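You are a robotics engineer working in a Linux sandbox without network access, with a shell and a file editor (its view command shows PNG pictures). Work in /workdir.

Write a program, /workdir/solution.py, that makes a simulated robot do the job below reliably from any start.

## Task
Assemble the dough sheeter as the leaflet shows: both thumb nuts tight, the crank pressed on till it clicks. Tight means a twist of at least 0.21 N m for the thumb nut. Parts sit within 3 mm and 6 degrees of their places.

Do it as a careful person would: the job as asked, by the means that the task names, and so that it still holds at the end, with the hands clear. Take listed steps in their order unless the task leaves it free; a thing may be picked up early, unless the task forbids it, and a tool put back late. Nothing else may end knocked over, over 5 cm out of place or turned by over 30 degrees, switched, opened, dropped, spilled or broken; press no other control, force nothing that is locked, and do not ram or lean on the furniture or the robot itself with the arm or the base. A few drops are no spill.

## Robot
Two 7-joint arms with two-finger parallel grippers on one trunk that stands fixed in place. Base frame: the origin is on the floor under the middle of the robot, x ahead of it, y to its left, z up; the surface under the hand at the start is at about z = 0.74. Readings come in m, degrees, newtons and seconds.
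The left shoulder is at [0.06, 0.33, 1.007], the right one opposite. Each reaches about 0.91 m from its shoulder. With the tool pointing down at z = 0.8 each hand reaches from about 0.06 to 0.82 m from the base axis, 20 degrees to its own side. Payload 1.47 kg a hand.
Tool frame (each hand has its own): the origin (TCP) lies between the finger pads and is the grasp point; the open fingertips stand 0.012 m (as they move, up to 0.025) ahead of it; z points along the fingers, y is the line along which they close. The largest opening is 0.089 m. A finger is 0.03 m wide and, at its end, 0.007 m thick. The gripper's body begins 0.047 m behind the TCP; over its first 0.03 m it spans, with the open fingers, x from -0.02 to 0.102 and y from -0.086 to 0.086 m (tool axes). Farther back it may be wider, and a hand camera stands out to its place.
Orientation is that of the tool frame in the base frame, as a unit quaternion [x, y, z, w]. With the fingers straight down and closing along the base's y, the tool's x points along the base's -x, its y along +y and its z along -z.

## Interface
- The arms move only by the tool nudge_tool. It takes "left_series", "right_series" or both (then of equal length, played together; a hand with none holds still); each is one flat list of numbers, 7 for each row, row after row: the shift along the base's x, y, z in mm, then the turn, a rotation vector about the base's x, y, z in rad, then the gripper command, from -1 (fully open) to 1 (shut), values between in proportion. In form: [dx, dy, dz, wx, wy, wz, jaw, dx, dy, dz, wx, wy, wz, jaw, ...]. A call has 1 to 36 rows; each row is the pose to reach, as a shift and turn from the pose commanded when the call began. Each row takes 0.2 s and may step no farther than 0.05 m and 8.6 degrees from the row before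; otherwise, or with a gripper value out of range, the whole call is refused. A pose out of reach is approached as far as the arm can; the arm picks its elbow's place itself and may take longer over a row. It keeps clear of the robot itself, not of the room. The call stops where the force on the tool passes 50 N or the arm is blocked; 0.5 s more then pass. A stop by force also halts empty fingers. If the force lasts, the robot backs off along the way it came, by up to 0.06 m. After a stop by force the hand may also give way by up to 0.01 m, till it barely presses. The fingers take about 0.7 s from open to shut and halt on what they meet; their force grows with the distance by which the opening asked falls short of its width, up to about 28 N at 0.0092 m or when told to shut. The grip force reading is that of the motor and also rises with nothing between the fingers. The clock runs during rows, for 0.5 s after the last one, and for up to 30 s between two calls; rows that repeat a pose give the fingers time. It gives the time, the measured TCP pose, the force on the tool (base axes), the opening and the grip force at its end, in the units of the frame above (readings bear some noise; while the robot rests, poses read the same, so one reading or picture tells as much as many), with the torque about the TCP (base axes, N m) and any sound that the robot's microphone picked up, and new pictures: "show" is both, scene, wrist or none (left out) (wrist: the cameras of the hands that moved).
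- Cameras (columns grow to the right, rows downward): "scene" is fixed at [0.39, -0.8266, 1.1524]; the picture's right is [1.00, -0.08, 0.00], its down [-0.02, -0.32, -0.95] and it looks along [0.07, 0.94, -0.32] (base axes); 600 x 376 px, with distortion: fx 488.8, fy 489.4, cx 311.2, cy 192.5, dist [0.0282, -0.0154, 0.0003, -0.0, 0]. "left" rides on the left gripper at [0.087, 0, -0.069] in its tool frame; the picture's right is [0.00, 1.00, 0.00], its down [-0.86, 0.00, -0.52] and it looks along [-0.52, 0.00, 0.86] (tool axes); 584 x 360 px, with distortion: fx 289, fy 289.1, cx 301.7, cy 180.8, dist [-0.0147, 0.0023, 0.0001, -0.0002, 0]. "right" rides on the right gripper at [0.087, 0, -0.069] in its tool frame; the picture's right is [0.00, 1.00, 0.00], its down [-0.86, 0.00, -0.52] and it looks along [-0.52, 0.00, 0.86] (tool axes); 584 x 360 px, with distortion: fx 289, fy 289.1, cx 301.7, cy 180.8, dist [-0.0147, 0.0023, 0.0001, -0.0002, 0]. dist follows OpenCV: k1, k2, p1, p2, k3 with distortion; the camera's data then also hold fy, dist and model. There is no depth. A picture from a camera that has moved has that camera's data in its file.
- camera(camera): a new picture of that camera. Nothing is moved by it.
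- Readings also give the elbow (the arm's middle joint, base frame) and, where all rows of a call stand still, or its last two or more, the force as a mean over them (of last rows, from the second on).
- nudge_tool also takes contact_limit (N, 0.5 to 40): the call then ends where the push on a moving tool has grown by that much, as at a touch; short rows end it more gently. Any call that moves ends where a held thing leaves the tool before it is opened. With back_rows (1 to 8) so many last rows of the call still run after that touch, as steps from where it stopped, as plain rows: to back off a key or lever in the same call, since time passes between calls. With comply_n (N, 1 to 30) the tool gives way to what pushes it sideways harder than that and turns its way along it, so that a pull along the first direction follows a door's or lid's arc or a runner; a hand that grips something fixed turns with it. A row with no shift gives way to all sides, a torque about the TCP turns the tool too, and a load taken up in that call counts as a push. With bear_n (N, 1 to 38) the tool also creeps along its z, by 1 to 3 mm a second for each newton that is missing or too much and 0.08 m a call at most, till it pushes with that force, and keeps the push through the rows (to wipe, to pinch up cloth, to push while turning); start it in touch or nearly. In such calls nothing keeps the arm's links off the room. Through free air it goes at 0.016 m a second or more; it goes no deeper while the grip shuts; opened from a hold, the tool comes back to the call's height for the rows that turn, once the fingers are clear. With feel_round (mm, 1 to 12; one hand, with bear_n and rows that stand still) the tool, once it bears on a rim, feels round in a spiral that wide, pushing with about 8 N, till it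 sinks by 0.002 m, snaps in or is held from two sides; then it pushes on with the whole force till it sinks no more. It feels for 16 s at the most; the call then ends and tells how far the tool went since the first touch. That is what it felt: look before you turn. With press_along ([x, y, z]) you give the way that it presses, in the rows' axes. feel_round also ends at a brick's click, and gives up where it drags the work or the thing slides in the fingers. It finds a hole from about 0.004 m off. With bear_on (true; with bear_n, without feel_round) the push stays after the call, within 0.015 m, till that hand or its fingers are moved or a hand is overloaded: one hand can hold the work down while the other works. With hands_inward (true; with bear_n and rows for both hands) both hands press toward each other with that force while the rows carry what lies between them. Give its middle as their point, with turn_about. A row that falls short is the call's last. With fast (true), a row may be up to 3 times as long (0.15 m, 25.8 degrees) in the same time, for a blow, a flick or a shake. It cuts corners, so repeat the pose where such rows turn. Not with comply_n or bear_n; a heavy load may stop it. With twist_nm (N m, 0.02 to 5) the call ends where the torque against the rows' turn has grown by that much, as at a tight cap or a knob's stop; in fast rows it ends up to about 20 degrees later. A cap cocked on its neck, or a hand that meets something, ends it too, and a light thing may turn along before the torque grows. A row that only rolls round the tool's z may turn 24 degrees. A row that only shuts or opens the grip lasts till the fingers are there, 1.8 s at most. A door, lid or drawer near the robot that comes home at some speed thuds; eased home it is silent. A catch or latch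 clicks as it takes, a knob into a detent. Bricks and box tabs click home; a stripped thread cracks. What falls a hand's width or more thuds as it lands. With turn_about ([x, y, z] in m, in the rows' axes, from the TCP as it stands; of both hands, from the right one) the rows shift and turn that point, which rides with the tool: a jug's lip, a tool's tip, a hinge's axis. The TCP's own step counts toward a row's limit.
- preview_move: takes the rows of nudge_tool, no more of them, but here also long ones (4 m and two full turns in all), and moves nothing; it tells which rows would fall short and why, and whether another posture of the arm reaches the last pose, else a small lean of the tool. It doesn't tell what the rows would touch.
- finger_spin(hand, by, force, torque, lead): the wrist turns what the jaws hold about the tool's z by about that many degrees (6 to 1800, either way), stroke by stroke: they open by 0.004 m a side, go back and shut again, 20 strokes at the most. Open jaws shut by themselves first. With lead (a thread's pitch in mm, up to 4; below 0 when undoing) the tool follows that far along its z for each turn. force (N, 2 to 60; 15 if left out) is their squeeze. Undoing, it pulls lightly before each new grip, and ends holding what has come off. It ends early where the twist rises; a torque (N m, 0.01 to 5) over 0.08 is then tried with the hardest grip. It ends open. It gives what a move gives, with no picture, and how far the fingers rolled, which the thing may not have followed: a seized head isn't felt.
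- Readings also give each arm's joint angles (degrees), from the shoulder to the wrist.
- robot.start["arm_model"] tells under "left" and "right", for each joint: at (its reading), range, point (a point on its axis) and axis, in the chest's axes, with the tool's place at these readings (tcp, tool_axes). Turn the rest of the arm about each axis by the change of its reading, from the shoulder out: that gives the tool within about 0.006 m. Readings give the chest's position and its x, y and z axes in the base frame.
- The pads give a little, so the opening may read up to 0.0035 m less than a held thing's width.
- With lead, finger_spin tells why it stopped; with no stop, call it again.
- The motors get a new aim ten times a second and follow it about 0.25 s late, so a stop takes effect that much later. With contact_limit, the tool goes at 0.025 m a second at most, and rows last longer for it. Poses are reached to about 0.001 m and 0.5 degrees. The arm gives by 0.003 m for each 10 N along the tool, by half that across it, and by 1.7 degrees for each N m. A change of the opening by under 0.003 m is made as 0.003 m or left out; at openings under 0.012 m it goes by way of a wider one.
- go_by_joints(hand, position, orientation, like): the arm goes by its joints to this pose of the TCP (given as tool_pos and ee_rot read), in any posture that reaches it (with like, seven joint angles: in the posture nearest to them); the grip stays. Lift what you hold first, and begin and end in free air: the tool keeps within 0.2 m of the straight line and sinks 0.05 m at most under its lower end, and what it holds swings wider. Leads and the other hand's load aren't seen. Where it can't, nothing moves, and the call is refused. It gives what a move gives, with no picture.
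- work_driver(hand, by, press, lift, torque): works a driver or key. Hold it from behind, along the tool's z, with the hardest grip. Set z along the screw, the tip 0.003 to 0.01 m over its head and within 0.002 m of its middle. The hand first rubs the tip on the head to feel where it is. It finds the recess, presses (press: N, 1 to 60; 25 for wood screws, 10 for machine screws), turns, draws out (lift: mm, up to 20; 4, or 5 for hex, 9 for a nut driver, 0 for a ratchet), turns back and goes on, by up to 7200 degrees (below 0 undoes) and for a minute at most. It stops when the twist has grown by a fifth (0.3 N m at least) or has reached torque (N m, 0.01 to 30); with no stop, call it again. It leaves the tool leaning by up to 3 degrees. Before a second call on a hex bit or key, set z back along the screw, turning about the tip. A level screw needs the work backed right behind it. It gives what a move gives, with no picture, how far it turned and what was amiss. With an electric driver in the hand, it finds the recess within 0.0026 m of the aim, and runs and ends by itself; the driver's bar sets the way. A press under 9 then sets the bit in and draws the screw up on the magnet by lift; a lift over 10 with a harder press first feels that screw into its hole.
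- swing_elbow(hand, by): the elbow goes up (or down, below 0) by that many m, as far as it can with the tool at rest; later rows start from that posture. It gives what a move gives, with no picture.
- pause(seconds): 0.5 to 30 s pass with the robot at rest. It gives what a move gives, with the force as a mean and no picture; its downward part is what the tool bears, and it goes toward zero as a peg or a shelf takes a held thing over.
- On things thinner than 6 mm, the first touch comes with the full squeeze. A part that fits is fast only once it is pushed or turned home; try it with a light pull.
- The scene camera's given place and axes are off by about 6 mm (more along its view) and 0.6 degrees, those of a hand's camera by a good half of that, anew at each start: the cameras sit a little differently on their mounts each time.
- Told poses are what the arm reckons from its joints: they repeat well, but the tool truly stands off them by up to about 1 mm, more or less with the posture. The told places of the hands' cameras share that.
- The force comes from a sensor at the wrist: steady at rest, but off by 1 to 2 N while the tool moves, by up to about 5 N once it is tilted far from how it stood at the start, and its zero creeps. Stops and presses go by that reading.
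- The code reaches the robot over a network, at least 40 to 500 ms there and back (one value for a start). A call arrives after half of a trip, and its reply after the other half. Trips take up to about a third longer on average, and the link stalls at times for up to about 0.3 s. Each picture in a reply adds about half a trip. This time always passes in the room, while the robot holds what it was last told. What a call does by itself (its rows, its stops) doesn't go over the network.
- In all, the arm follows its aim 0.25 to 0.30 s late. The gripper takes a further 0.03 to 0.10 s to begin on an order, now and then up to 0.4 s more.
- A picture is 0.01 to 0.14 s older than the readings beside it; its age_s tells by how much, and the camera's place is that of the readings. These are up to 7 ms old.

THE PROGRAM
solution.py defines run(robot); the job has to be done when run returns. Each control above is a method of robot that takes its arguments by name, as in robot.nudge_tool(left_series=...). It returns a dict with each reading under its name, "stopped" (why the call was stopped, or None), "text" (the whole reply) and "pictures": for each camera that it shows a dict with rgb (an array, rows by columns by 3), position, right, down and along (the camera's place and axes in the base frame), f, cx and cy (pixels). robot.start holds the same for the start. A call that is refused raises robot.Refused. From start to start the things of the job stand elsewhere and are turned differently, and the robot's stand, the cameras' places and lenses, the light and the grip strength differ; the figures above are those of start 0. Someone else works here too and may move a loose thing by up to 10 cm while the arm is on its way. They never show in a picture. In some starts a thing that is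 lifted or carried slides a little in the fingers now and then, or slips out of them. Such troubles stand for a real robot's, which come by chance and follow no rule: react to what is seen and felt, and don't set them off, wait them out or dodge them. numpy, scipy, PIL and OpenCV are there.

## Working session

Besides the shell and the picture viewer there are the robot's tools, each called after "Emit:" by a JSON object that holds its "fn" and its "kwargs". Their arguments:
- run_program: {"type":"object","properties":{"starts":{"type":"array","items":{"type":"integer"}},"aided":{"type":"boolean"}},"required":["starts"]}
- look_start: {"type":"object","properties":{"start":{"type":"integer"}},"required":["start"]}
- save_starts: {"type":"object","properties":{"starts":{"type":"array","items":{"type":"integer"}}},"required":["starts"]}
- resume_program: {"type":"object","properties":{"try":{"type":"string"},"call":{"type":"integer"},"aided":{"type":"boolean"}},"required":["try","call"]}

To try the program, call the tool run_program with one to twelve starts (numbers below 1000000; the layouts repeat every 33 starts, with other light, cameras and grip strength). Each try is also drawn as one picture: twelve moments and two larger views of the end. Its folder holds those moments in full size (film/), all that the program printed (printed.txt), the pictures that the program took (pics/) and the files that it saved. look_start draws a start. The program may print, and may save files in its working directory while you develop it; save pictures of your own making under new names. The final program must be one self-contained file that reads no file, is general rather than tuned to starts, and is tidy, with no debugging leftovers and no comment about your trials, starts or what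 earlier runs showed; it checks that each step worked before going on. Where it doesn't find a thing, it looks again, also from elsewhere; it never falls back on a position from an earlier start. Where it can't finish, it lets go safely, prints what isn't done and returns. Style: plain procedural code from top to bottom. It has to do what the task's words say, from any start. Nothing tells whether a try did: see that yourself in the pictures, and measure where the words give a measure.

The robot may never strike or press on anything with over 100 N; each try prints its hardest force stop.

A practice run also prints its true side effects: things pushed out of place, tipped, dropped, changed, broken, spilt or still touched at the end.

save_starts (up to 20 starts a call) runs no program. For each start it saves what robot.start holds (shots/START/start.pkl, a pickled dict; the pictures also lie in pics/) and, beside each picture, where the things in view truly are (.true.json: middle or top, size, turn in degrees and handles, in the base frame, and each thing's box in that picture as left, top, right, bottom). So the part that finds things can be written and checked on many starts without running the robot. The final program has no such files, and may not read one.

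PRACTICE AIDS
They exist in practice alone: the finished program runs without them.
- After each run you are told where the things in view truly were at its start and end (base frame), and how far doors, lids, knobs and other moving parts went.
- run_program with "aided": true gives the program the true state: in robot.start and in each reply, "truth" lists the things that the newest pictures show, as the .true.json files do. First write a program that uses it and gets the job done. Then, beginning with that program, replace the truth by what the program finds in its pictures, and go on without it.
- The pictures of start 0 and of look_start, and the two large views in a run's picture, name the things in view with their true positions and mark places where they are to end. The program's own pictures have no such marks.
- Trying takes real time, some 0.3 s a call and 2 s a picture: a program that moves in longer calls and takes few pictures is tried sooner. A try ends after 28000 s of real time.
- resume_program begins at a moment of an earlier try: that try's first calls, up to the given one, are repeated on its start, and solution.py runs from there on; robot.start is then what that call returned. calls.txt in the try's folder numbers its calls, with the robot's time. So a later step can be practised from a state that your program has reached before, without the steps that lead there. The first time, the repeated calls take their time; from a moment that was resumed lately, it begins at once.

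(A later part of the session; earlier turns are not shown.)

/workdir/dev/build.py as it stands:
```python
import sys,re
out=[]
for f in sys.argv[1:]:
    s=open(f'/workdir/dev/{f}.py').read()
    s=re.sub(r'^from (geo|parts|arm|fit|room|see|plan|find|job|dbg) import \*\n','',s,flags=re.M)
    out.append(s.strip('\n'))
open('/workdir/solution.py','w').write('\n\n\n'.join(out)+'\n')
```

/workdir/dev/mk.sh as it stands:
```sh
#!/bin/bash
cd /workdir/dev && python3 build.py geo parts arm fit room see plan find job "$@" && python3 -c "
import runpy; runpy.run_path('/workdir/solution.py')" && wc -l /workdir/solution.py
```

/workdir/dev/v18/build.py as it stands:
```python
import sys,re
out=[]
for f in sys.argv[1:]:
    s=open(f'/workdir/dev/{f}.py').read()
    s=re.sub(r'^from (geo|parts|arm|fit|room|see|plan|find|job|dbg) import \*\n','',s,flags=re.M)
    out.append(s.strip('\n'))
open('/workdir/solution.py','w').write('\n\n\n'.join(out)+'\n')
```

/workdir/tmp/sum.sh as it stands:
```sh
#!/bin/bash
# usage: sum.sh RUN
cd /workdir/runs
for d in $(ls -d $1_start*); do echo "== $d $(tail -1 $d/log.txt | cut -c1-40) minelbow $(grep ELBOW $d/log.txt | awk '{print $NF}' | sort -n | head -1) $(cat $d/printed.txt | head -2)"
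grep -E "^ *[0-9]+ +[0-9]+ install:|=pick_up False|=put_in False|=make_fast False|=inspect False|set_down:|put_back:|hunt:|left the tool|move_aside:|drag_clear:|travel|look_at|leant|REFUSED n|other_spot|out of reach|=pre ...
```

```bash
cd /workdir/dev; export OMP_NUM_THREADS=1 OPENBLAS_NUM_THREADS=1; ./mk.sh dbg
```

```text
2359 /workdir/solution.py
```

Emit:
{"fn": "run_program", "kwargs": {"starts": [443,446,448,450,451,454], "aided": true}}

```text
start 443: the program ran to its end; ended at 1873 s after 707 calls; force stops 0; side effects: none; picture: runs/040_start443/film.png
truly, at the start (base frame, m): bottom bearing middle [0.391, 0.287, 0.761], turned -11.0 degrees; bottom bearing middle [0.276, 0.199, 0.749], turned 176.0 degrees; middle bearing middle [0.259, 0.349, 0.751], turned -123.0 degrees; middle bearing middle [0.315, 0.309, 0.772], turned 79.0 degrees; top bearing middle [0.41, 0.522, 0.757], turned 121.0 degrees; top bearing middle [0.354, 0.514, 0.76], turned 152.0 degrees; white roller middle [0.494, 0.36, 0.779], turned 0.0 degrees; steel roller middle [0.564, 0.349, 0.779], turned 0.0 degrees; feed plate middle [0.446, -0.362, 0.758], turned 83.0 degrees; feed plate middle [0.31, -0.264, 0.77], turned 88.0 degrees; top bridge middle [0.568, -0.22, 0.77], turned -90.0 degrees; flour duster middle [0.497, -0.091, 0.78], turned 172.0 degrees; thumb nut middle [0.335, 0.435, 0.76], turned 39.0 degrees; thumb nut middle [0.318, -0.037, 0.76], turned -112.0 degrees; crank handle middle [0.353, -0.105, 0.763], turned 0.0 degrees; sheeter frame middle [0.475, 0.08, 0.825], turned -90.0 degrees
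truly, at the end (base frame, m): bottom bearing middle [0.475, 0.165, 0.801], turned 90.0 degrees; bottom bearing middle [0.475, -0.005, 0.801], turned -90.0 degrees; middle bearing middle [0.475, 0.166, 0.83], turned 90.0 degrees; middle bearing middle [0.475, -0.005, 0.83], turned 90.0 degrees; top bearing middle [0.475, -0.005, 0.863], turned -90.0 degrees; top bearing middle [0.475, 0.166, 0.863], turned 90.0 degrees; white roller middle [0.475, 0.081, 0.81], turned -180.0 degrees; steel roller middle [0.475, 0.07, 0.85], turned -180.0 degrees; feed plate middle [0.416, 0.08, 0.826], turned -90.0 degrees; feed plate middle [0.535, 0.08, 0.826], turned -90.0 degrees; top bridge middle [0.476, 0.08, 0.886], turned -90.0 degrees; flour duster middle [0.476, 0.081, 0.912], turned 36.0 degrees; thumb nut middle [0.454, -0.005, 0.892], turned -22.0 degrees; thumb nut middle [0.495, 0.165, 0.892], turned -8.0 degrees; crank handle middle [0.473, -0.06, 0.823], turned -178.0 degrees

start 446: the program ran to its end; ended at 1513 s after 704 calls; force stops 0; side effects: none; picture: runs/040_start446/film.png
truly, at the start (base frame, m): bottom bearing middle [0.233, 0.199, 0.757], turned 50.0 degrees; bottom bearing middle [0.312, 0.251, 0.761], turned -76.0 degrees; middle bearing middle [0.578, 0.274, 0.765], turned 102.0 degrees; middle bearing middle [0.387, 0.463, 0.772], turned 89.0 degrees; top bearing middle [0.324, 0.46, 0.765], turned -114.0 degrees; white roller middle [0.444, 0.36, 0.779], turned 0.0 degrees; steel roller middle [0.514, 0.349, 0.779], turned 0.0 degrees; feed plate middle [0.425, -0.26, 0.772], turned -90.0 degrees; feed plate middle [0.289, -0.333, 0.77], turned 109.0 degrees; top bridge middle [0.518, -0.22, 0.77], turned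 -90.0 degrees; flour duster middle [0.282, 0.303, 0.78], turned -80.0 degrees; thumb nut middle [0.288, 0.114, 0.76], turned -75.0 degrees; thumb nut middle [0.234, 0.116, 0.751], turned -8.0 degrees; crank handle middle [0.303, -0.105, 0.763], turned 0.0 degrees; sheeter frame middle [0.425, 0.08, 0.825], turned -90.0 degrees; sheeter board middle [0.4, 0.08, 0.76], turned -90.0 degrees
truly, at the end (base frame, m): bottom bearing middle [0.426, 0.165, 0.801], turned -90.0 degrees; middle bearing middle [0.426, 0.165, 0.83], turned 90.0 degrees; white roller middle [0.425, 0.081, 0.81], turned 0.0 degrees; steel roller middle [0.426, 0.07, 0.85], turned 180.0 degrees; feed plate middle [0.485, 0.079, 0.826], turned 90.0 degrees; feed plate middle [0.365, 0.08, 0.826], turned -90.0 degrees; top bridge middle [0.425, 0.08, 0.886], turned -90.0 degrees; flour duster middle [0.425, 0.081, 0.912], turned 67.0 degrees; thumb nut middle [0.446, 0.165, 0.892], turned 129.0 degrees; thumb nut middle [0.404, -0.005, 0.892], turned -155.0 degrees; crank handle middle [0.422, -0.06, 0.822], turned 180.0 degrees

start 448: the program ran to its end; ended at 1713 s after 732 calls; force stops 0; side effects: none; picture: runs/040_start448/film.png
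truly, at the start (base frame, m): bottom bearing middle [0.569, 0.179, 0.755], turned 92.0 degrees; bottom bearing middle [0.288, 0.442, 0.761], turned -19.0 degrees; middle bearing middle [0.359, 0.347, 0.772], turned 6.0 degrees; top bearing middle [0.266, 0.234, 0.765], turned 145.0 degrees; top bearing middle [0.371, 0.185, 0.765], turned 24.0 degrees; white roller middle [0.444, 0.31, 0.779], turned 0.0 degrees; steel roller middle [0.514, 0.299, 0.779], turned 0.0 degrees; feed plate middle [0.425, -0.31, 0.772], turned -90.0 degrees; feed plate middle [0.292, -0.358, 0.771], turned 30.0 degrees; top bridge middle [0.518, -0.27, 0.77], turned -90.0 degrees; flour duster middle [0.279, 0.007, 0.78], turned 84.0 degrees; thumb nut middle [0.318, 0.168, 0.76], turned -83.0 degrees; thumb nut middle [0.503, -0.123, 0.76], turned -38.0 degrees; crank handle middle [0.303, -0.155, 0.763], turned 0.0 degrees; sheeter frame middle [0.425, 0.03, 0.825], turned -90.0 degrees; sheeter board middle [0.4, 0.03, 0.76], turned -90.0 degrees
truly, at the end (base frame, m): bottom bearing middle [0.424, -0.054, 0.801], turned -90.0 degrees; middle bearing middle [0.425, 0.116, 0.83], turned 90.0 degrees; middle bearing middle [0.424, -0.055, 0.83], turned -90.0 degrees; top bearing middle [0.425, 0.116, 0.863], turned -90.0 degrees; top bearing middle [0.424, -0.055, 0.863], turned -90.0 degrees; white roller middle [0.424, 0.03, 0.81], turned 0.0 degrees; steel roller middle [0.425, 0.02, 0.849], turned 180.0 degrees; feed plate middle [0.484, 0.03, 0.826], turned -92.0 degrees; feed plate middle [0.365, 0.031, 0.826], turned 90.0 degrees; top bridge middle [0.425, 0.031, 0.886], turned 90.0 degrees; flour duster middle [0.426, 0.031, 0.912], turned -8.0 degrees; thumb nut middle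 [0.403, -0.055, 0.892], turned 146.0 degrees; thumb nut middle [0.445, 0.115, 0.892], turned -148.0 degrees; crank handle middle [0.421, -0.11, 0.822], turned 178.0 degrees

start 450: the program ran to its end; ended at 1543 s after 661 calls; force stops 0; side effects: none; picture: runs/040_start450/film.png
truly, at the start (base frame, m): bottom bearing middle [0.307, 0.442, 0.761], turned 170.0 degrees; bottom bearing middle [0.424, 0.185, 0.761], turned -31.0 degrees; middle bearing middle [0.337, 0.271, 0.772], turned -35.0 degrees; middle bearing middle [0.396, 0.385, 0.772], turned -12.0 degrees; top bearing middle [0.343, 0.204, 0.765], turned 142.0 degrees; top bearing middle [0.28, 0.279, 0.753], turned 2.0 degrees; white roller middle [0.494, 0.31, 0.779], turned 0.0 degrees; steel roller middle [0.564, 0.299, 0.779], turned 0.0 degrees; feed plate middle [0.475, -0.31, 0.772], turned -90.0 degrees; feed plate middle [0.335, -0.376, 0.771], turned -99.0 degrees; top bridge middle [0.568, -0.27, 0.77], turned -90.0 degrees; flour duster middle [0.336, -0.279, 0.78], turned -91.0 degrees; thumb nut middle [0.284, 0.158, 0.751], turned -134.0 degrees; thumb nut middle [0.648, 0.062, 0.748], turned 53.0 degrees; crank handle middle [0.353, -0.155, 0.763], turned 0.0 degrees; sheeter frame middle [0.475, 0.03, 0.825], turned -90.0 degrees
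truly, at the end (base frame, m): bottom bearing middle [0.475, -0.055, 0.801], turned -90.0 degrees; middle bearing middle [0.475, -0.056, 0.83], turned 90.0 degrees; middle bearing middle [0.475, 0.115, 0.83], turned -90.0 degrees; top bearing middle [0.475, -0.056, 0.863], turned 90.0 degrees; white roller middle [0.474, 0.031, 0.81], turned 0.0 degrees; steel roller middle [0.475, 0.02, 0.85], turned -180.0 degrees; feed plate middle [0.534, 0.029, 0.826], turned -90.0 degrees; feed plate middle [0.415, 0.03, 0.826], turned 91.0 degrees; top bridge middle [0.475, 0.03, 0.886], turned -90.0 degrees; flour duster middle [0.476, 0.03, 0.912], turned 24.0 degrees; thumb nut middle [0.454, -0.055, 0.892], turned -74.0 degrees; crank handle middle [0.473, -0.11, 0.822], turned 180.0 degrees

start 451: the program ran to its end; ended at 1715 s after 746 calls; force stops 0; side effects: none; picture: runs/040_start451/film.png
truly, at the start (base frame, m): bottom bearing middle [0.472, 0.108, 0.751], turned -9.0 degrees; bottom bearing middle [0.822, 0.332, 0.749], turned 176.0 degrees; middle bearing middle [0.559, 0.034, 0.772], turned 158.0 degrees; middle bearing middle [0.555, 0.444, 0.751], turned -120.0 degrees; top bearing middle [0.58, 0.133, 0.765], turned -44.0 degrees; top bearing middle [0.643, 0.355, 0.765], turned -86.0 degrees; white roller middle [0.694, 0.26, 0.779], turned 0.0 degrees; steel roller middle [0.764, 0.249, 0.779], turned 0.0 degrees; feed plate middle [0.675, -0.36, 0.772], turned -90.0 degrees; feed plate middle [0.57, -0.36, 0.772], turned -90.0 degrees; top bridge middle [0.768, -0.32, 0.77], turned -90.0 degrees; flour duster middle [0.501, -0.083, 0.78], turned -137.0 degrees; thumb nut middle [0.484, -0.021, 0.751], turned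 -117.0 degrees; thumb nut middle [0.569, 0.287, 0.76], turned 27.0 degrees; crank handle middle [0.553, -0.205, 0.763], turned 0.0 degrees
truly, at the end (base frame, m): bottom bearing middle [0.675, -0.105, 0.801], turned 90.0 degrees; middle bearing middle [0.676, -0.105, 0.83], turned 90.0 degrees; middle bearing middle [0.675, 0.066, 0.83], turned -90.0 degrees; top bearing middle [0.676, -0.105, 0.863], turned -90.0 degrees; top bearing middle [0.675, 0.066, 0.863], turned -90.0 degrees; white roller middle [0.675, -0.02, 0.81], turned 0.0 degrees; steel roller middle [0.675, -0.03, 0.85], turned -180.0 degrees; feed plate middle [0.735, -0.02, 0.826], turned -90.0 degrees; feed plate middle [0.615, -0.02, 0.826], turned -90.0 degrees; top bridge middle [0.675, -0.02, 0.886], turned 90.0 degrees; flour duster middle [0.675, -0.019, 0.912], turned -90.0 degrees; thumb nut middle [0.696, 0.065, 0.892], turned 97.0 degrees; thumb nut middle [0.655, -0.105, 0.892], turned 83.0 degrees; crank handle middle [0.676, -0.16, 0.822], turned -15.0 degrees

start 454: the program ran to its end; ended at 1546 s after 643 calls; force stops 0; side effects: none; picture: runs/040_start454/film.png
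truly, at the start (base frame, m): bottom bearing middle [0.463, -0.056, 0.761], turned 159.0 degrees; bottom bearing middle [0.431, 0.098, 0.756], turned 133.0 degrees; middle bearing middle [0.426, 0.282, 0.76], turned 8.0 degrees; middle bearing middle [0.566, 0.174, 0.772], turned 89.0 degrees; top bearing middle [0.477, 0.287, 0.765], turned -145.0 degrees; top bearing middle [0.612, 0.455, 0.759], turned 14.0 degrees; white roller middle [0.644, 0.31, 0.779], turned 0.0 degrees; steel roller middle [0.714, 0.299, 0.779], turned 0.0 degrees; feed plate middle [0.625, -0.31, 0.772], turned -90.0 degrees; feed plate middle [0.49, -0.354, 0.771], turned -139.0 degrees; top bridge middle [0.718, -0.27, 0.77], turned -90.0 degrees; flour duster middle [0.452, -0.241, 0.78], turned -144.0 degrees; thumb nut middle [0.513, 0.223, 0.76], turned -79.0 degrees; thumb nut middle [0.493, 0.153, 0.76], turned 31.0 degrees; crank handle middle [0.503, -0.155, 0.763], turned 0.0 degrees; sheeter frame middle [0.625, 0.03, 0.825], turned -90.0 degrees
truly, at the end (base frame, m): bottom bearing middle [0.625, -0.055, 0.801], turned 90.0 degrees; bottom bearing middle [0.625, 0.115, 0.801], turned -90.0 degrees; middle bearing middle [0.625, 0.116, 0.83], turned -90.0 degrees; middle bearing middle [0.625, -0.055, 0.83], turned 90.0 degrees; top bearing middle [0.625, -0.055, 0.863], turned 90.0 degrees; top bearing middle [0.625, 0.116, 0.863], turned -90.0 degrees; white roller middle [0.625, 0.029, 0.81], turned -180.0 degrees; steel roller middle [0.626, 0.02, 0.85], turned -180.0 degrees; feed plate middle [0.684, 0.03, 0.826], turned -90.0 degrees; feed plate middle [0.566, 0.03, 0.826], turned -91.0 degrees; top bridge middle [0.626, 0.031, 0.886], turned -90.0 degrees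; flour duster middle [0.626, 0.032, 0.912], turned 11.0 degrees; thumb nut middle [0.604, -0.055, 0.892], turned 67.0 degrees; thumb nut middle [0.646, 0.115, 0.892], turned -70.0 degrees; crank handle middle [0.622, -0.11, 0.822], turned 180.0 degrees
```

```bash
/workdir/tmp/sum.sh 040 420; cd /workdir/runs; awk '/install: crank/{f=1} /install: flour/{f=0} f' 040_start451/log.txt | grep -v "refind frame" | cut -c1-210
```

```text
== 040_start443  707 1873 END real 2431.47 cpu 283.51 MB minelbow  
  bottom bearing: 90:set_down: 95:SLIP 95:travel
  thumb nut: 578:=pick_upFalse 588:=inspectFalse
== 040_start446  704 1513 END real 2083.79 cpu 190.48 MB minelbow  
  middle bearing: 199:SLIP 199:travel 199:=put_inFalse
== 040_start448  732 1713 END real 2306.24 cpu 195.04 MB minelbow  
  top bearing: 372:=pick_upFalse 388:=inspectFalse 422:move_aside: 446:set_down:
== 040_start450  661 1543 END real 2087.64 cpu 181.53 MB minelbow  
== 040_start451  746 1715 END real 2152.39 cpu 205.51 MB minelbow  
== 040_start454  643 1546 END real 2096.14 cpu 187.08 MB minelbow  
  bottom bearing: 94:=pick_upFalse 104:=inspectFalse
 662 1544 install: crank handle <0.0 -104.5 98.0|0 0 0>
 662 1544  inspect: crank handle<-149.9 -151.1 9.2|1 -92 -1>s0.36
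 669 1555   search crank handle<-149.0 -151.3 9.8|0 -90 0>s0.41 True err[0.4 -0.6 -0.4]t90
 669 1555   refind crank handle (666, 669) [1.1 -0.0 0.8 0.5 0.5 -0.6] 0.35 err[0.4 -0.5 -0.8]t90
 669 1555  =inspect True
 669 1555  plan crank handle<-149.0 -151.3 9.8|0 -90 0>s0.41 <0.0 -104.5 98.0|0 0 0> -> (right c1.9 grip(w10 c1.0 tip[-2.0 -17.4 -28.0] z[-1.0 0.0 -0.0]) tool<-120.9 -168.7 32.6|-180 -0 0> spot=None)
 669 1555  pick_up: right crank handle<-149.0 -151.3 9.8|0 -90 0>s0.41 <-149.0 -151.3 9.8|0 -90 0> grip(w10 c1.0 tip[-2.0 -17.4 -28.0] z[-1.0 0.0 -0.0])
 673 1564   refind crank handle (673) [0.1 0.3 0.1 -0.1 -0.1 0.3] 0.49 err[0.7 -0.2 -0.2]t90
 676 1570   jaws right 0 -> 11.20 F [0.3 -0.9 0.3]
 676 1570   lift_off: right
 678 1573   =lift_off True
 678 1573  =pick_up True
 678 1573  put_in: right <0.0 -104.5 98.0|0 0 0>
 678 1573   choose_goal right <0.0 -104.5 98.0|0 0 0> -> (<0.0 -104.5 98.0|-0 -90 0>, -0.00)
 682 1578   refind crank handle (682) [-0.9 -0.2 0.0 -0.1 0.8 -0.2] 0.44 err[-0.2 -0.7 -0.4]t90
 684 1581   refind crank handle (684) [-0.2 -0.2 -0.1 -0.0 0.2 0.0] 0.44 err[0.1 -1.2 -1.0]t90
 684 1581   line_up right <0.0 -104.5 98.0|0 0 0> -> (<29.0 -122.1 121.3|-180 -1 -2>, -0.00)
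 686 1586  =put_in True
 686 1586  release: right
 686 1586   brace:
 687 1587    >> swing_elbow  left at [-346.0 429.5 337.2] F [-0.9 -1.3 1.0] w 88.80
 693 1600    >>  TOUCH left at [0.7 116.2 140.3] F [-0.6 -0.1 0.8] w 0.00
 693 1600    bear: left [-0.0 -1.0 -0.0] 8
 694 1602     >>   left at [1.0 116.0 140.4] F [-3.5 9.8 2.6] w 0.00
 694 1602    =bear None
 694 1602   =brace None
 694 1602   press_crank:
 695 1606    >>  heard: snap | stopped in row 16 (right hand): TOUCH left at [1.0 115.9 140.4] F [-3.8 9.4 2.6] w 0.00 right at [29.0 -122.0 120.1] F [-1.2 -3.1 0.0] w 11.20
 696 1607   =press_crank True
 697 1608   jaws right 18.20 -> 17.90 F [1.4 -2.7 0.4]
 699 1611   end_brace <0.8 115.9 140.3|-127 127 1> <0.7 116.1 140.4|-127 127 1> [-3.2 9.4 2.4]
 704 1620   parked <-347.0 428.8 337.6|-180 -0 -1> <-347.1 428.6 337.2|-180 -0 -0>
 704 1620  =release None
 704 1620  make_fast: crank handle<0.5 -105.5 96.6|-0 -90 1>s0.00 <0.0 -104.5 98.0|0 0 0>
 707 1624   refind crank handle (707) [0.4 0.0 -0.7 -0.5 -0.9 0.1] 0.33 err[0.6 0.1 1.0]t90
 711 1631   refind crank handle (707, 711) [0.7 0.0 -0.3 -0.6 -1.0 -0.1] 0.34 err[0.8 -0.0 1.4]t90
 715 1643   refind top bridge (715) [0.1 0.2 -0.3 0.0 -0.0 -0.3] 0.48 err[0.9 -0.0 0.3]t0
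 715 1643   refind crank handle (707, 711, 715) [0.9 -0.3 -0.0 -0.3 -1.0 -0.2] 0.34 err[0.8 -0.1 1.6]t90
 715 1643   see_in_seat right crank handle<0.9 -104.8 98.0|-0 -1 -0>s0.00 <0.0 -104.5 98.0|0 0 0> -> <0.9 -104.8 98.0|-0 -1 -0>
 715 1643  =make_fast True
 715 1643 =install True
```

View /workdir/runs/040_start451/film/../film.png

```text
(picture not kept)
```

```bash
cd /workdir/dev; export OMP_NUM_THREADS=1 OPENBLAS_NUM_THREADS=1; mkdir -p v40; cp geo.py parts.py arm.py fit.py room.py see.py plan.py find.py job.py v40/; ./mk.sh; awk 'length>120' ../solution.py | wc -l; md5sum ../solution.py
```

```text
2254 /workdir/solution.py
0
9db6b7bab66ed2d99c9f752e2c014131  ../solution.py
```

Emit:
{"fn": "run_program", "kwargs": {"starts": [1006,1008,1010,1013,1014,1016]}}

```text
start 1006: the program crashed; ended at 2155 s after 916 calls; force stops 0; side effects: sheeter duster on the floor; picture: runs/041_start1006/film.png
truly, at the start (base frame, m): bottom bearing middle [0.276, 0.265, 0.751], turned -1.0 degrees; bottom bearing middle [0.356, 0.4, 0.761], turned 43.0 degrees; middle bearing middle [0.348, 0.131, 0.772], turned 99.0 degrees; middle bearing middle [0.645, 0.182, 0.751], turned 167.0 degrees; top bearing middle [0.341, 0.178, 0.765], turned -78.0 degrees; top bearing middle [0.43, 0.317, 0.765], turned -12.0 degrees; white roller middle [0.494, 0.36, 0.779], turned 0.0 degrees; steel roller middle [0.564, 0.349, 0.779], turned 0.0 degrees; feed plate middle [0.475, -0.26, 0.772], turned -90.0 degrees; feed plate middle [0.341, -0.325, 0.771], turned 88.0 degrees; top bridge middle [0.568, -0.22, 0.77], turned -90.0 degrees; flour duster middle [0.641, -0.067, 0.758], turned 94.0 degrees; thumb nut middle [0.283, 0.032, 0.751],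 turned 97.0 degrees; thumb nut middle [0.506, -0.062, 0.76], turned 48.0 degrees; crank handle middle [0.353, -0.105, 0.763], turned 0.0 degrees; sheeter frame middle [0.475, 0.08, 0.825], turned -90.0 degrees
truly, at the end (base frame, m): bottom bearing middle [0.475, -0.005, 0.801], turned -90.0 degrees; bottom bearing middle [0.475, 0.165, 0.801], turned -91.0 degrees; middle bearing middle [0.475, -0.005, 0.83], turned -90.0 degrees; middle bearing middle [0.474, 0.166, 0.83], turned -90.0 degrees; top bearing middle [0.475, -0.005, 0.863], turned 90.0 degrees; top bearing middle [0.474, 0.166, 0.863], turned 90.0 degrees; white roller middle [0.475, 0.08, 0.81], turned 0.0 degrees; steel roller middle [0.475, 0.071, 0.85], turned -180.0 degrees; feed plate middle [0.534, 0.081, 0.826], turned -90.0 degrees; feed plate middle [0.416, 0.081, 0.826], turned 90.0 degrees; top bridge middle [0.474, 0.081, 0.886], turned 90.0 degrees; thumb nut middle [0.454, -0.005, 0.892], turned -96.0 degrees; thumb nut middle [0.495, 0.166, 0.892], turned -129.0 degrees; crank handle middle [0.472, -0.06, 0.822], turned -180.0 degrees; sheeter frame middle [0.475, 0.08, 0.825], turned -90.0 degrees; sheeter board middle [0.45, 0.08, 0.76], turned -90.0 degrees
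Traceback (most recent call last):
  File "solution.py", line 2241, in run
    if not install(name, pose(place)):
           ~~~~~~~^^^^^^^^^^^^^^^^^^^
  File "solution.py", line 2211, in install
    if name in missing() and not hunt(name):
                                 ~~~~^^^^^^
  File "solution.py", line 1729, in hunt
    find(views, missing(), apply(world["frame"], (20, 290 * SIDES[hand], 0)), (260, 370))
    ~~~~^^^^^^^^^^^^^^^^^^^^^^^^^^^^^^^^^^^^^^^^^^^^^^^^^^^^^^^^^^^^^^^^^^^^^^^^^^^^^^^^^
  File "solution.py", line 1261, in find
    finds = [search(name, seed, showing(scenes, seed)) for name in wanted
             ~~~~~~^^^^^^^^^^^^^^^^^^^^^^^^^^^^^^^^^^^
  File "solution.py", line 1210, in search
    poses, on_edges = zip(*[polished(name, T, level, scenes) for T, level in zip(poses, flat)])
                            ~~~~~~~~^^^^^^^^^^^^^^^^^^^^^^^^
  File "solution.py", line 1194, in polished
    return fit(SHAPES[name], T, scenes, (3, 2.5, 2, 2, 1.5, 1.5), belief, scenes[0]["known"])
                                                                          ~~~~~~^^^
IndexError: list index out of range

start 1008: the program ran to its end; ended at 1677 s after 864 calls; force stops 0; side effects: none; picture: runs/041_start1008/film.png
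truly, at the start (base frame, m): bottom bearing middle [0.503, 0.083, 0.761], turned -87.0 degrees; bottom bearing middle [0.28, 0.258, 0.756], turned -100.0 degrees; middle bearing middle [0.278, 0.346, 0.766], turned 56.0 degrees; middle bearing middle [0.296, -0.057, 0.772], turned -16.0 degrees; top bearing middle [0.365, 0.381, 0.751], turned 146.0 degrees; top bearing middle [0.395, 0.082, 0.765], turned -69.0 degrees; white roller middle [0.494, 0.21, 0.779], turned 0.0 degrees; steel roller middle [0.564, 0.199, 0.779], turned 0.0 degrees; feed plate middle [0.475, -0.41, 0.772], turned -90.0 degrees; feed plate middle [0.359, -0.483, 0.77], turned 102.0 degrees; top bridge middle [0.568, -0.37, 0.77], turned -90.0 degrees; flour duster middle [0.338, -0.14, 0.78], turned -90.0 degrees; thumb nut middle [0.417, 0.161, 0.76], turned 136.0 degrees; thumb nut middle [0.354, -0.057, 0.76], turned -96.0 degrees; crank handle middle [0.353, -0.255, 0.763], turned 0.0 degrees; sheeter frame middle [0.475, -0.07, 0.825], turned -90.0 degrees
truly, at the end (base frame, m): bottom bearing middle [0.475, -0.155, 0.801], turned -90.0 degrees; bottom bearing middle [0.475, 0.016, 0.801], turned -90.0 degrees; middle bearing middle [0.475, 0.016, 0.83], turned -90.0 degrees; middle bearing middle [0.476, -0.155, 0.83], turned -90.0 degrees; top bearing middle [0.475, 0.016, 0.863], turned 90.0 degrees; top bearing middle [0.476, -0.155, 0.863], turned -90.0 degrees; white roller middle [0.475, -0.069, 0.81], turned 0.0 degrees; steel roller middle [0.476, -0.08, 0.85], turned -180.0 degrees; feed plate middle [0.534, -0.069, 0.826], turned -90.0 degrees; feed plate middle [0.416, -0.069, 0.826], turned -90.0 degrees; top bridge middle [0.476, -0.07, 0.886], turned 90.0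 degrees; flour duster middle [0.476, -0.07, 0.912], turned 44.0 degrees; thumb nut middle [0.455, -0.155, 0.892], turned -137.0 degrees; thumb nut middle [0.496, 0.015, 0.892], turned -58.0 degrees; crank handle middle [0.473, -0.21, 0.822], turned 180.0 degrees

start 1010: the program ran to its end; ended at 1621 s after 688 calls; force stops 0; side effects: none; picture: runs/041_start1010/film.png
truly, at the start (base frame, m): bottom bearing middle [0.518, 0.389, 0.761], turned 25.0 degrees; bottom bearing middle [0.38, -0.053, 0.756], turned -58.0 degrees; middle bearing middle [0.406, 0.3, 0.772], turned 107.0 degrees; middle bearing middle [0.416, 0.107, 0.772], turned 47.0 degrees; top bearing middle [0.365, 0.209, 0.751], turned 145.0 degrees; top bearing middle [0.406, 0.387, 0.765], turned 136.0 degrees; white roller middle [0.594, 0.26, 0.779], turned 0.0 degrees; steel roller middle [0.664, 0.249, 0.779], turned 0.0 degrees; feed plate middle [0.564, -0.409, 0.771], turned 86.0 degrees; feed plate middle [0.435, -0.413, 0.77], turned 101.0 degrees; top bridge middle [0.668, -0.32, 0.77], turned -90.0 degrees; flour duster middle [0.404, 0.036, 0.78], turned -16.0 degrees; thumb nut middle [0.535, 0.19, 0.76], turned -64.0 degrees; thumb nut middle [0.542, 0.281, 0.76], turned 4.0 degrees; crank handle middle [0.453, -0.205, 0.763], turned 0.0 degrees; sheeter frame middle [0.575, -0.02, 0.825], turned -90.0 degrees
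truly, at the end (base frame, m): bottom bearing middle [0.575, 0.065, 0.801], turned -90.0 degrees; bottom bearing middle [0.575, -0.105, 0.801], turned -90.0 degrees; middle bearing middle [0.575, 0.065, 0.83], turned 90.0 degrees; middle bearing middle [0.575, -0.105, 0.83], turned 90.0 degrees; top bearing middle [0.575, -0.105, 0.863], turned 90.0 degrees; top bearing middle [0.575, 0.065, 0.863], turned 90.0 degrees; white roller middle [0.575, -0.019, 0.81], turned 0.0 degrees; steel roller middle [0.576, -0.03, 0.85], turned 180.0 degrees; feed plate middle [0.635, -0.02, 0.826], turned 90.0 degrees; feed plate middle [0.515, -0.02, 0.826], turned -90.0 degrees; top bridge middle [0.576, -0.021, 0.886], turned -90.0 degrees; flour duster middle [0.576, -0.021, 0.912], turned -68.0 degrees; thumb nut middle [0.596, 0.065, 0.892], turned 180.0 degrees; thumb nut middle [0.555, -0.105, 0.892], turned -116.0 degrees; crank handle middle [0.573, -0.16, 0.822], turned 180.0 degrees

start 1013: the program ran to its end; ended at 1831 s after 870 calls; force stops 0; side effects: none; picture: runs/041_start1013/film.png
truly, at the start (base frame, m): bottom bearing middle [0.257, 0.073, 0.761], turned 115.0 degrees; bottom bearing middle [0.289, -0.17, 0.761], turned 130.0 degrees; middle bearing middle [0.385, 0.118, 0.772], turned 112.0 degrees; middle bearing middle [0.273, 0.243, 0.772], turned 127.0 degrees; top bearing middle [0.313, 0.318, 0.765], turned -38.0 degrees; top bearing middle [0.585, 0.1, 0.751], turned 47.0 degrees; white roller middle [0.444, 0.21, 0.779], turned 0.0 degrees; steel roller middle [0.514, 0.199, 0.779], turned 0.0 degrees; feed plate middle [0.425, -0.41, 0.772], turned -90.0 degrees; feed plate middle [0.296, -0.467, 0.771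], turned 79.0 degrees; top bridge middle [0.518, -0.37, 0.77], turned -90.0 degrees; flour duster middle [0.612, -0.018, 0.758], turned -92.0 degrees; thumb nut middle [0.23, -0.045, 0.748], turned 123.0 degrees; thumb nut middle [0.297, -0.113, 0.76], turned -14.0 degrees; crank handle middle [0.303, -0.255, 0.763], turned 0.0 degrees; sheeter frame middle [0.425, -0.07, 0.825], turned -90.0 degrees
truly, at the end (base frame, m): bottom bearing middle [0.425, 0.016, 0.801], turned -90.0 degrees; bottom bearing middle [0.425, -0.155, 0.801], turned 90.0 degrees; middle bearing middle [0.425, -0.155, 0.83], turned -90.0 degrees; middle bearing middle [0.425, 0.016, 0.83], turned 90.0 degrees; top bearing middle [0.425, 0.016, 0.863], turned -90.0 degrees; top bearing middle [0.425, -0.155, 0.863], turned 90.0 degrees; white roller middle [0.425, -0.069, 0.81], turned 180.0 degrees; steel roller middle [0.425, -0.08, 0.85], turned -180.0 degrees; feed plate middle [0.485, -0.07, 0.826], turned -90.0 degrees; feed plate middle [0.366, -0.069, 0.826], turned -90.0 degrees; top bridge middle [0.425, -0.069, 0.886], turned 90.0 degrees; flour duster middle [0.425, -0.07, 0.912], turned -120.0 degrees; thumb nut middle [0.405, -0.155, 0.892], turned 107.0 degrees; thumb nut middle [0.446, 0.015, 0.892], turned -25.0 degrees; crank handle middle [0.422, -0.21, 0.822], turned -180.0 degrees

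start 1014: the program ran to its end; ended at 1586 s after 702 calls; force stops 0; side effects: none; picture: runs/041_start1014/film.png
truly, at the start (base frame, m): bottom bearing middle [0.347, 0.416, 0.761], turned 88.0 degrees; bottom bearing middle [0.232, 0.151, 0.756], turned -42.0 degrees; middle bearing middle [0.32, 0.333, 0.772], turned -72.0 degrees; middle bearing middle [0.35, 0.282, 0.772], turned -94.0 degrees; top bearing middle [0.22, 0.429, 0.751], turned -48.0 degrees; top bearing middle [0.221, 0.505, 0.751], turned 35.0 degrees; white roller middle [0.444, 0.41, 0.779], turned 0.0 degrees; steel roller middle [0.514, 0.399, 0.779], turned 0.0 degrees; feed plate middle [0.425, -0.21, 0.772], turned -90.0 degrees; feed plate middle [0.282, -0.149, 0.77], turned 3.0 degrees; top bridge middle [0.518, -0.17, 0.77], turned -90.0 degrees; flour duster middle [0.256, 0.049, 0.78], turned 64.0 degrees; thumb nut middle [0.269, 0.203, 0.76], turned 119.0 degrees; thumb nut middle [0.234, 0.262, 0.751], turned 125.0 degrees; crank handle middle [0.303, -0.055, 0.763], turned 0.0 degrees; sheeter frame middle [0.425, 0.13, 0.825], turned -90.0 degrees
truly, at the end (base frame, m): bottom bearing middle [0.425, 0.045, 0.801], turned -90.0 degrees; middle bearing middle [0.425, 0.216, 0.83], turned -90.0 degrees; middle bearing middle [0.425, 0.045, 0.83], turned -90.0 degrees; white roller middle [0.425, 0.131, 0.81], turned 180.0 degrees; feed plate middle [0.365, 0.13, 0.826], turned -89.0 degrees; feed plate middle [0.485, 0.13, 0.826], turned 90.0 degrees; top bridge middle [0.425, 0.13, 0.886], turned 90.0 degrees; flour duster middle [0.425, 0.131, 0.912], turned 157.0 degrees; thumb nut middle [0.446, 0.215, 0.892], turned -168.0 degrees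; thumb nut middle [0.404, 0.045, 0.892], turned -127.0 degrees; crank handle middle [0.422, -0.01, 0.822], turned 180.0 degrees

start 1016: the program ran to its end; ended at 1976 s after 851 calls; force stops 0; side effects: none; picture: runs/041_start1016/film.png
truly, at the start (base frame, m): bottom bearing middle [0.378, 0.166, 0.761], turned 70.0 degrees; bottom bearing middle [0.481, 0.43, 0.761], turned -138.0 degrees; middle bearing middle [0.444, 0.354, 0.772], turned -46.0 degrees; middle bearing middle [0.3, 0.281, 0.751], turned -43.0 degrees; top bearing middle [0.42, 0.477, 0.751], turned 115.0 degrees; top bearing middle [0.576, 0.452, 0.759], turned -179.0 degrees; white roller middle [0.544, 0.31, 0.779], turned 0.0 degrees; steel roller middle [0.614, 0.299, 0.779], turned 0.0 degrees; feed plate middle [0.525, -0.31, 0.772], turned -90.0 degrees; feed plate middle [0.403, -0.361, 0.771], turned -152.0 degrees; top bridge middle [0.618, -0.27, 0.77], turned -90.0 degrees; flour duster middle [0.649, -0.094, 0.78], turned -103.0 degrees; thumb nut middle [0.352, 0.218, 0.76], turned -62.0 degrees; thumb nut middle [0.567, -0.127, 0.76], turned -5.0 degrees; crank handle middle [0.403, -0.155, 0.763], turned 0.0 degrees; sheeter frame middle [0.525, 0.03, 0.825], turned -90.0 degrees
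truly, at the end (base frame, m): bottom bearing middle [0.525, -0.055, 0.801], turned -90.0 degrees; middle bearing middle [0.525, 0.116, 0.83], turned 90.0 degrees; middle bearing middle [0.526, -0.055, 0.83], turned -90.0 degrees; top bearing middle [0.525, -0.055, 0.863], turned 90.0 degrees; white roller middle [0.525, 0.03, 0.81], turned 0.0 degrees; steel roller middle [0.526, 0.02, 0.849], turned -180.0 degrees; feed plate middle [0.585, 0.03, 0.826], turned -90.0 degrees; feed plate middle [0.466, 0.03, 0.826], turned -90.0 degrees; top bridge middle [0.526, 0.03, 0.886], turned -90.0 degrees; flour duster middle [0.526, 0.031, 0.912], turned 30.0 degrees; thumb nut middle [0.505, -0.055, 0.892], turned 119.0 degrees; crank handle middle [0.523, -0.11, 0.822], turned 178.0 degrees
```

```bash
cd /workdir; ls runs | tail -20; cat runs/041_start1006/printed.txt | tail -30; wc -l runs/041_start1006/calls.txt; for s in 1008 1010 1013 1014 1016; do echo $s; cat runs/041_start$s/printed.txt; done
```

```text
039_start595
039_start598
039_start601
039_start603
039_start617
039_start624
039_start626
039_start725
040_start443
040_start446
040_start448
040_start450
040_start451
040_start454
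041_start1006
041_start1008
041_start1010
041_start1013
041_start1014
041_start1016
Traceback (most recent call last):
  File "solution.py", line 2241, in run
    if not install(name, pose(place)):
           ~~~~~~~^^^^^^^^^^^^^^^^^^^
  File "solution.py", line 2211, in install
    if name in missing() and not hunt(name):
                                 ~~~~^^^^^^
  File "solution.py", line 1729, in hunt
    find(views, missing(), apply(world["frame"], (20, 290 * SIDES[hand], 0)), (260, 370))
    ~~~~^^^^^^^^^^^^^^^^^^^^^^^^^^^^^^^^^^^^^^^^^^^^^^^^^^^^^^^^^^^^^^^^^^^^^^^^^^^^^^^^^
  File "solution.py", line 1261, in find
    finds = [search(name, seed, showing(scenes, seed)) for name in wanted
             ~~~~~~^^^^^^^^^^^^^^^^^^^^^^^^^^^^^^^^^^^
  File "solution.py", line 1210, in search
    poses, on_edges = zip(*[polished(name, T, level, scenes) for T, level in zip(poses, flat)])
                            ~~~~~~~~^^^^^^^^^^^^^^^^^^^^^^^^
  File "solution.py", line 1194, in polished
    return fit(SHAPES[name], T, scenes, (3, 2.5, 2, 2, 1.5, 1.5), belief, scenes[0]["known"])
                                                                          ~~~~~~^^^
IndexError: list index out of range
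915 runs/041_start1006/calls.txt
1008
1010
1013
1014
1016
```

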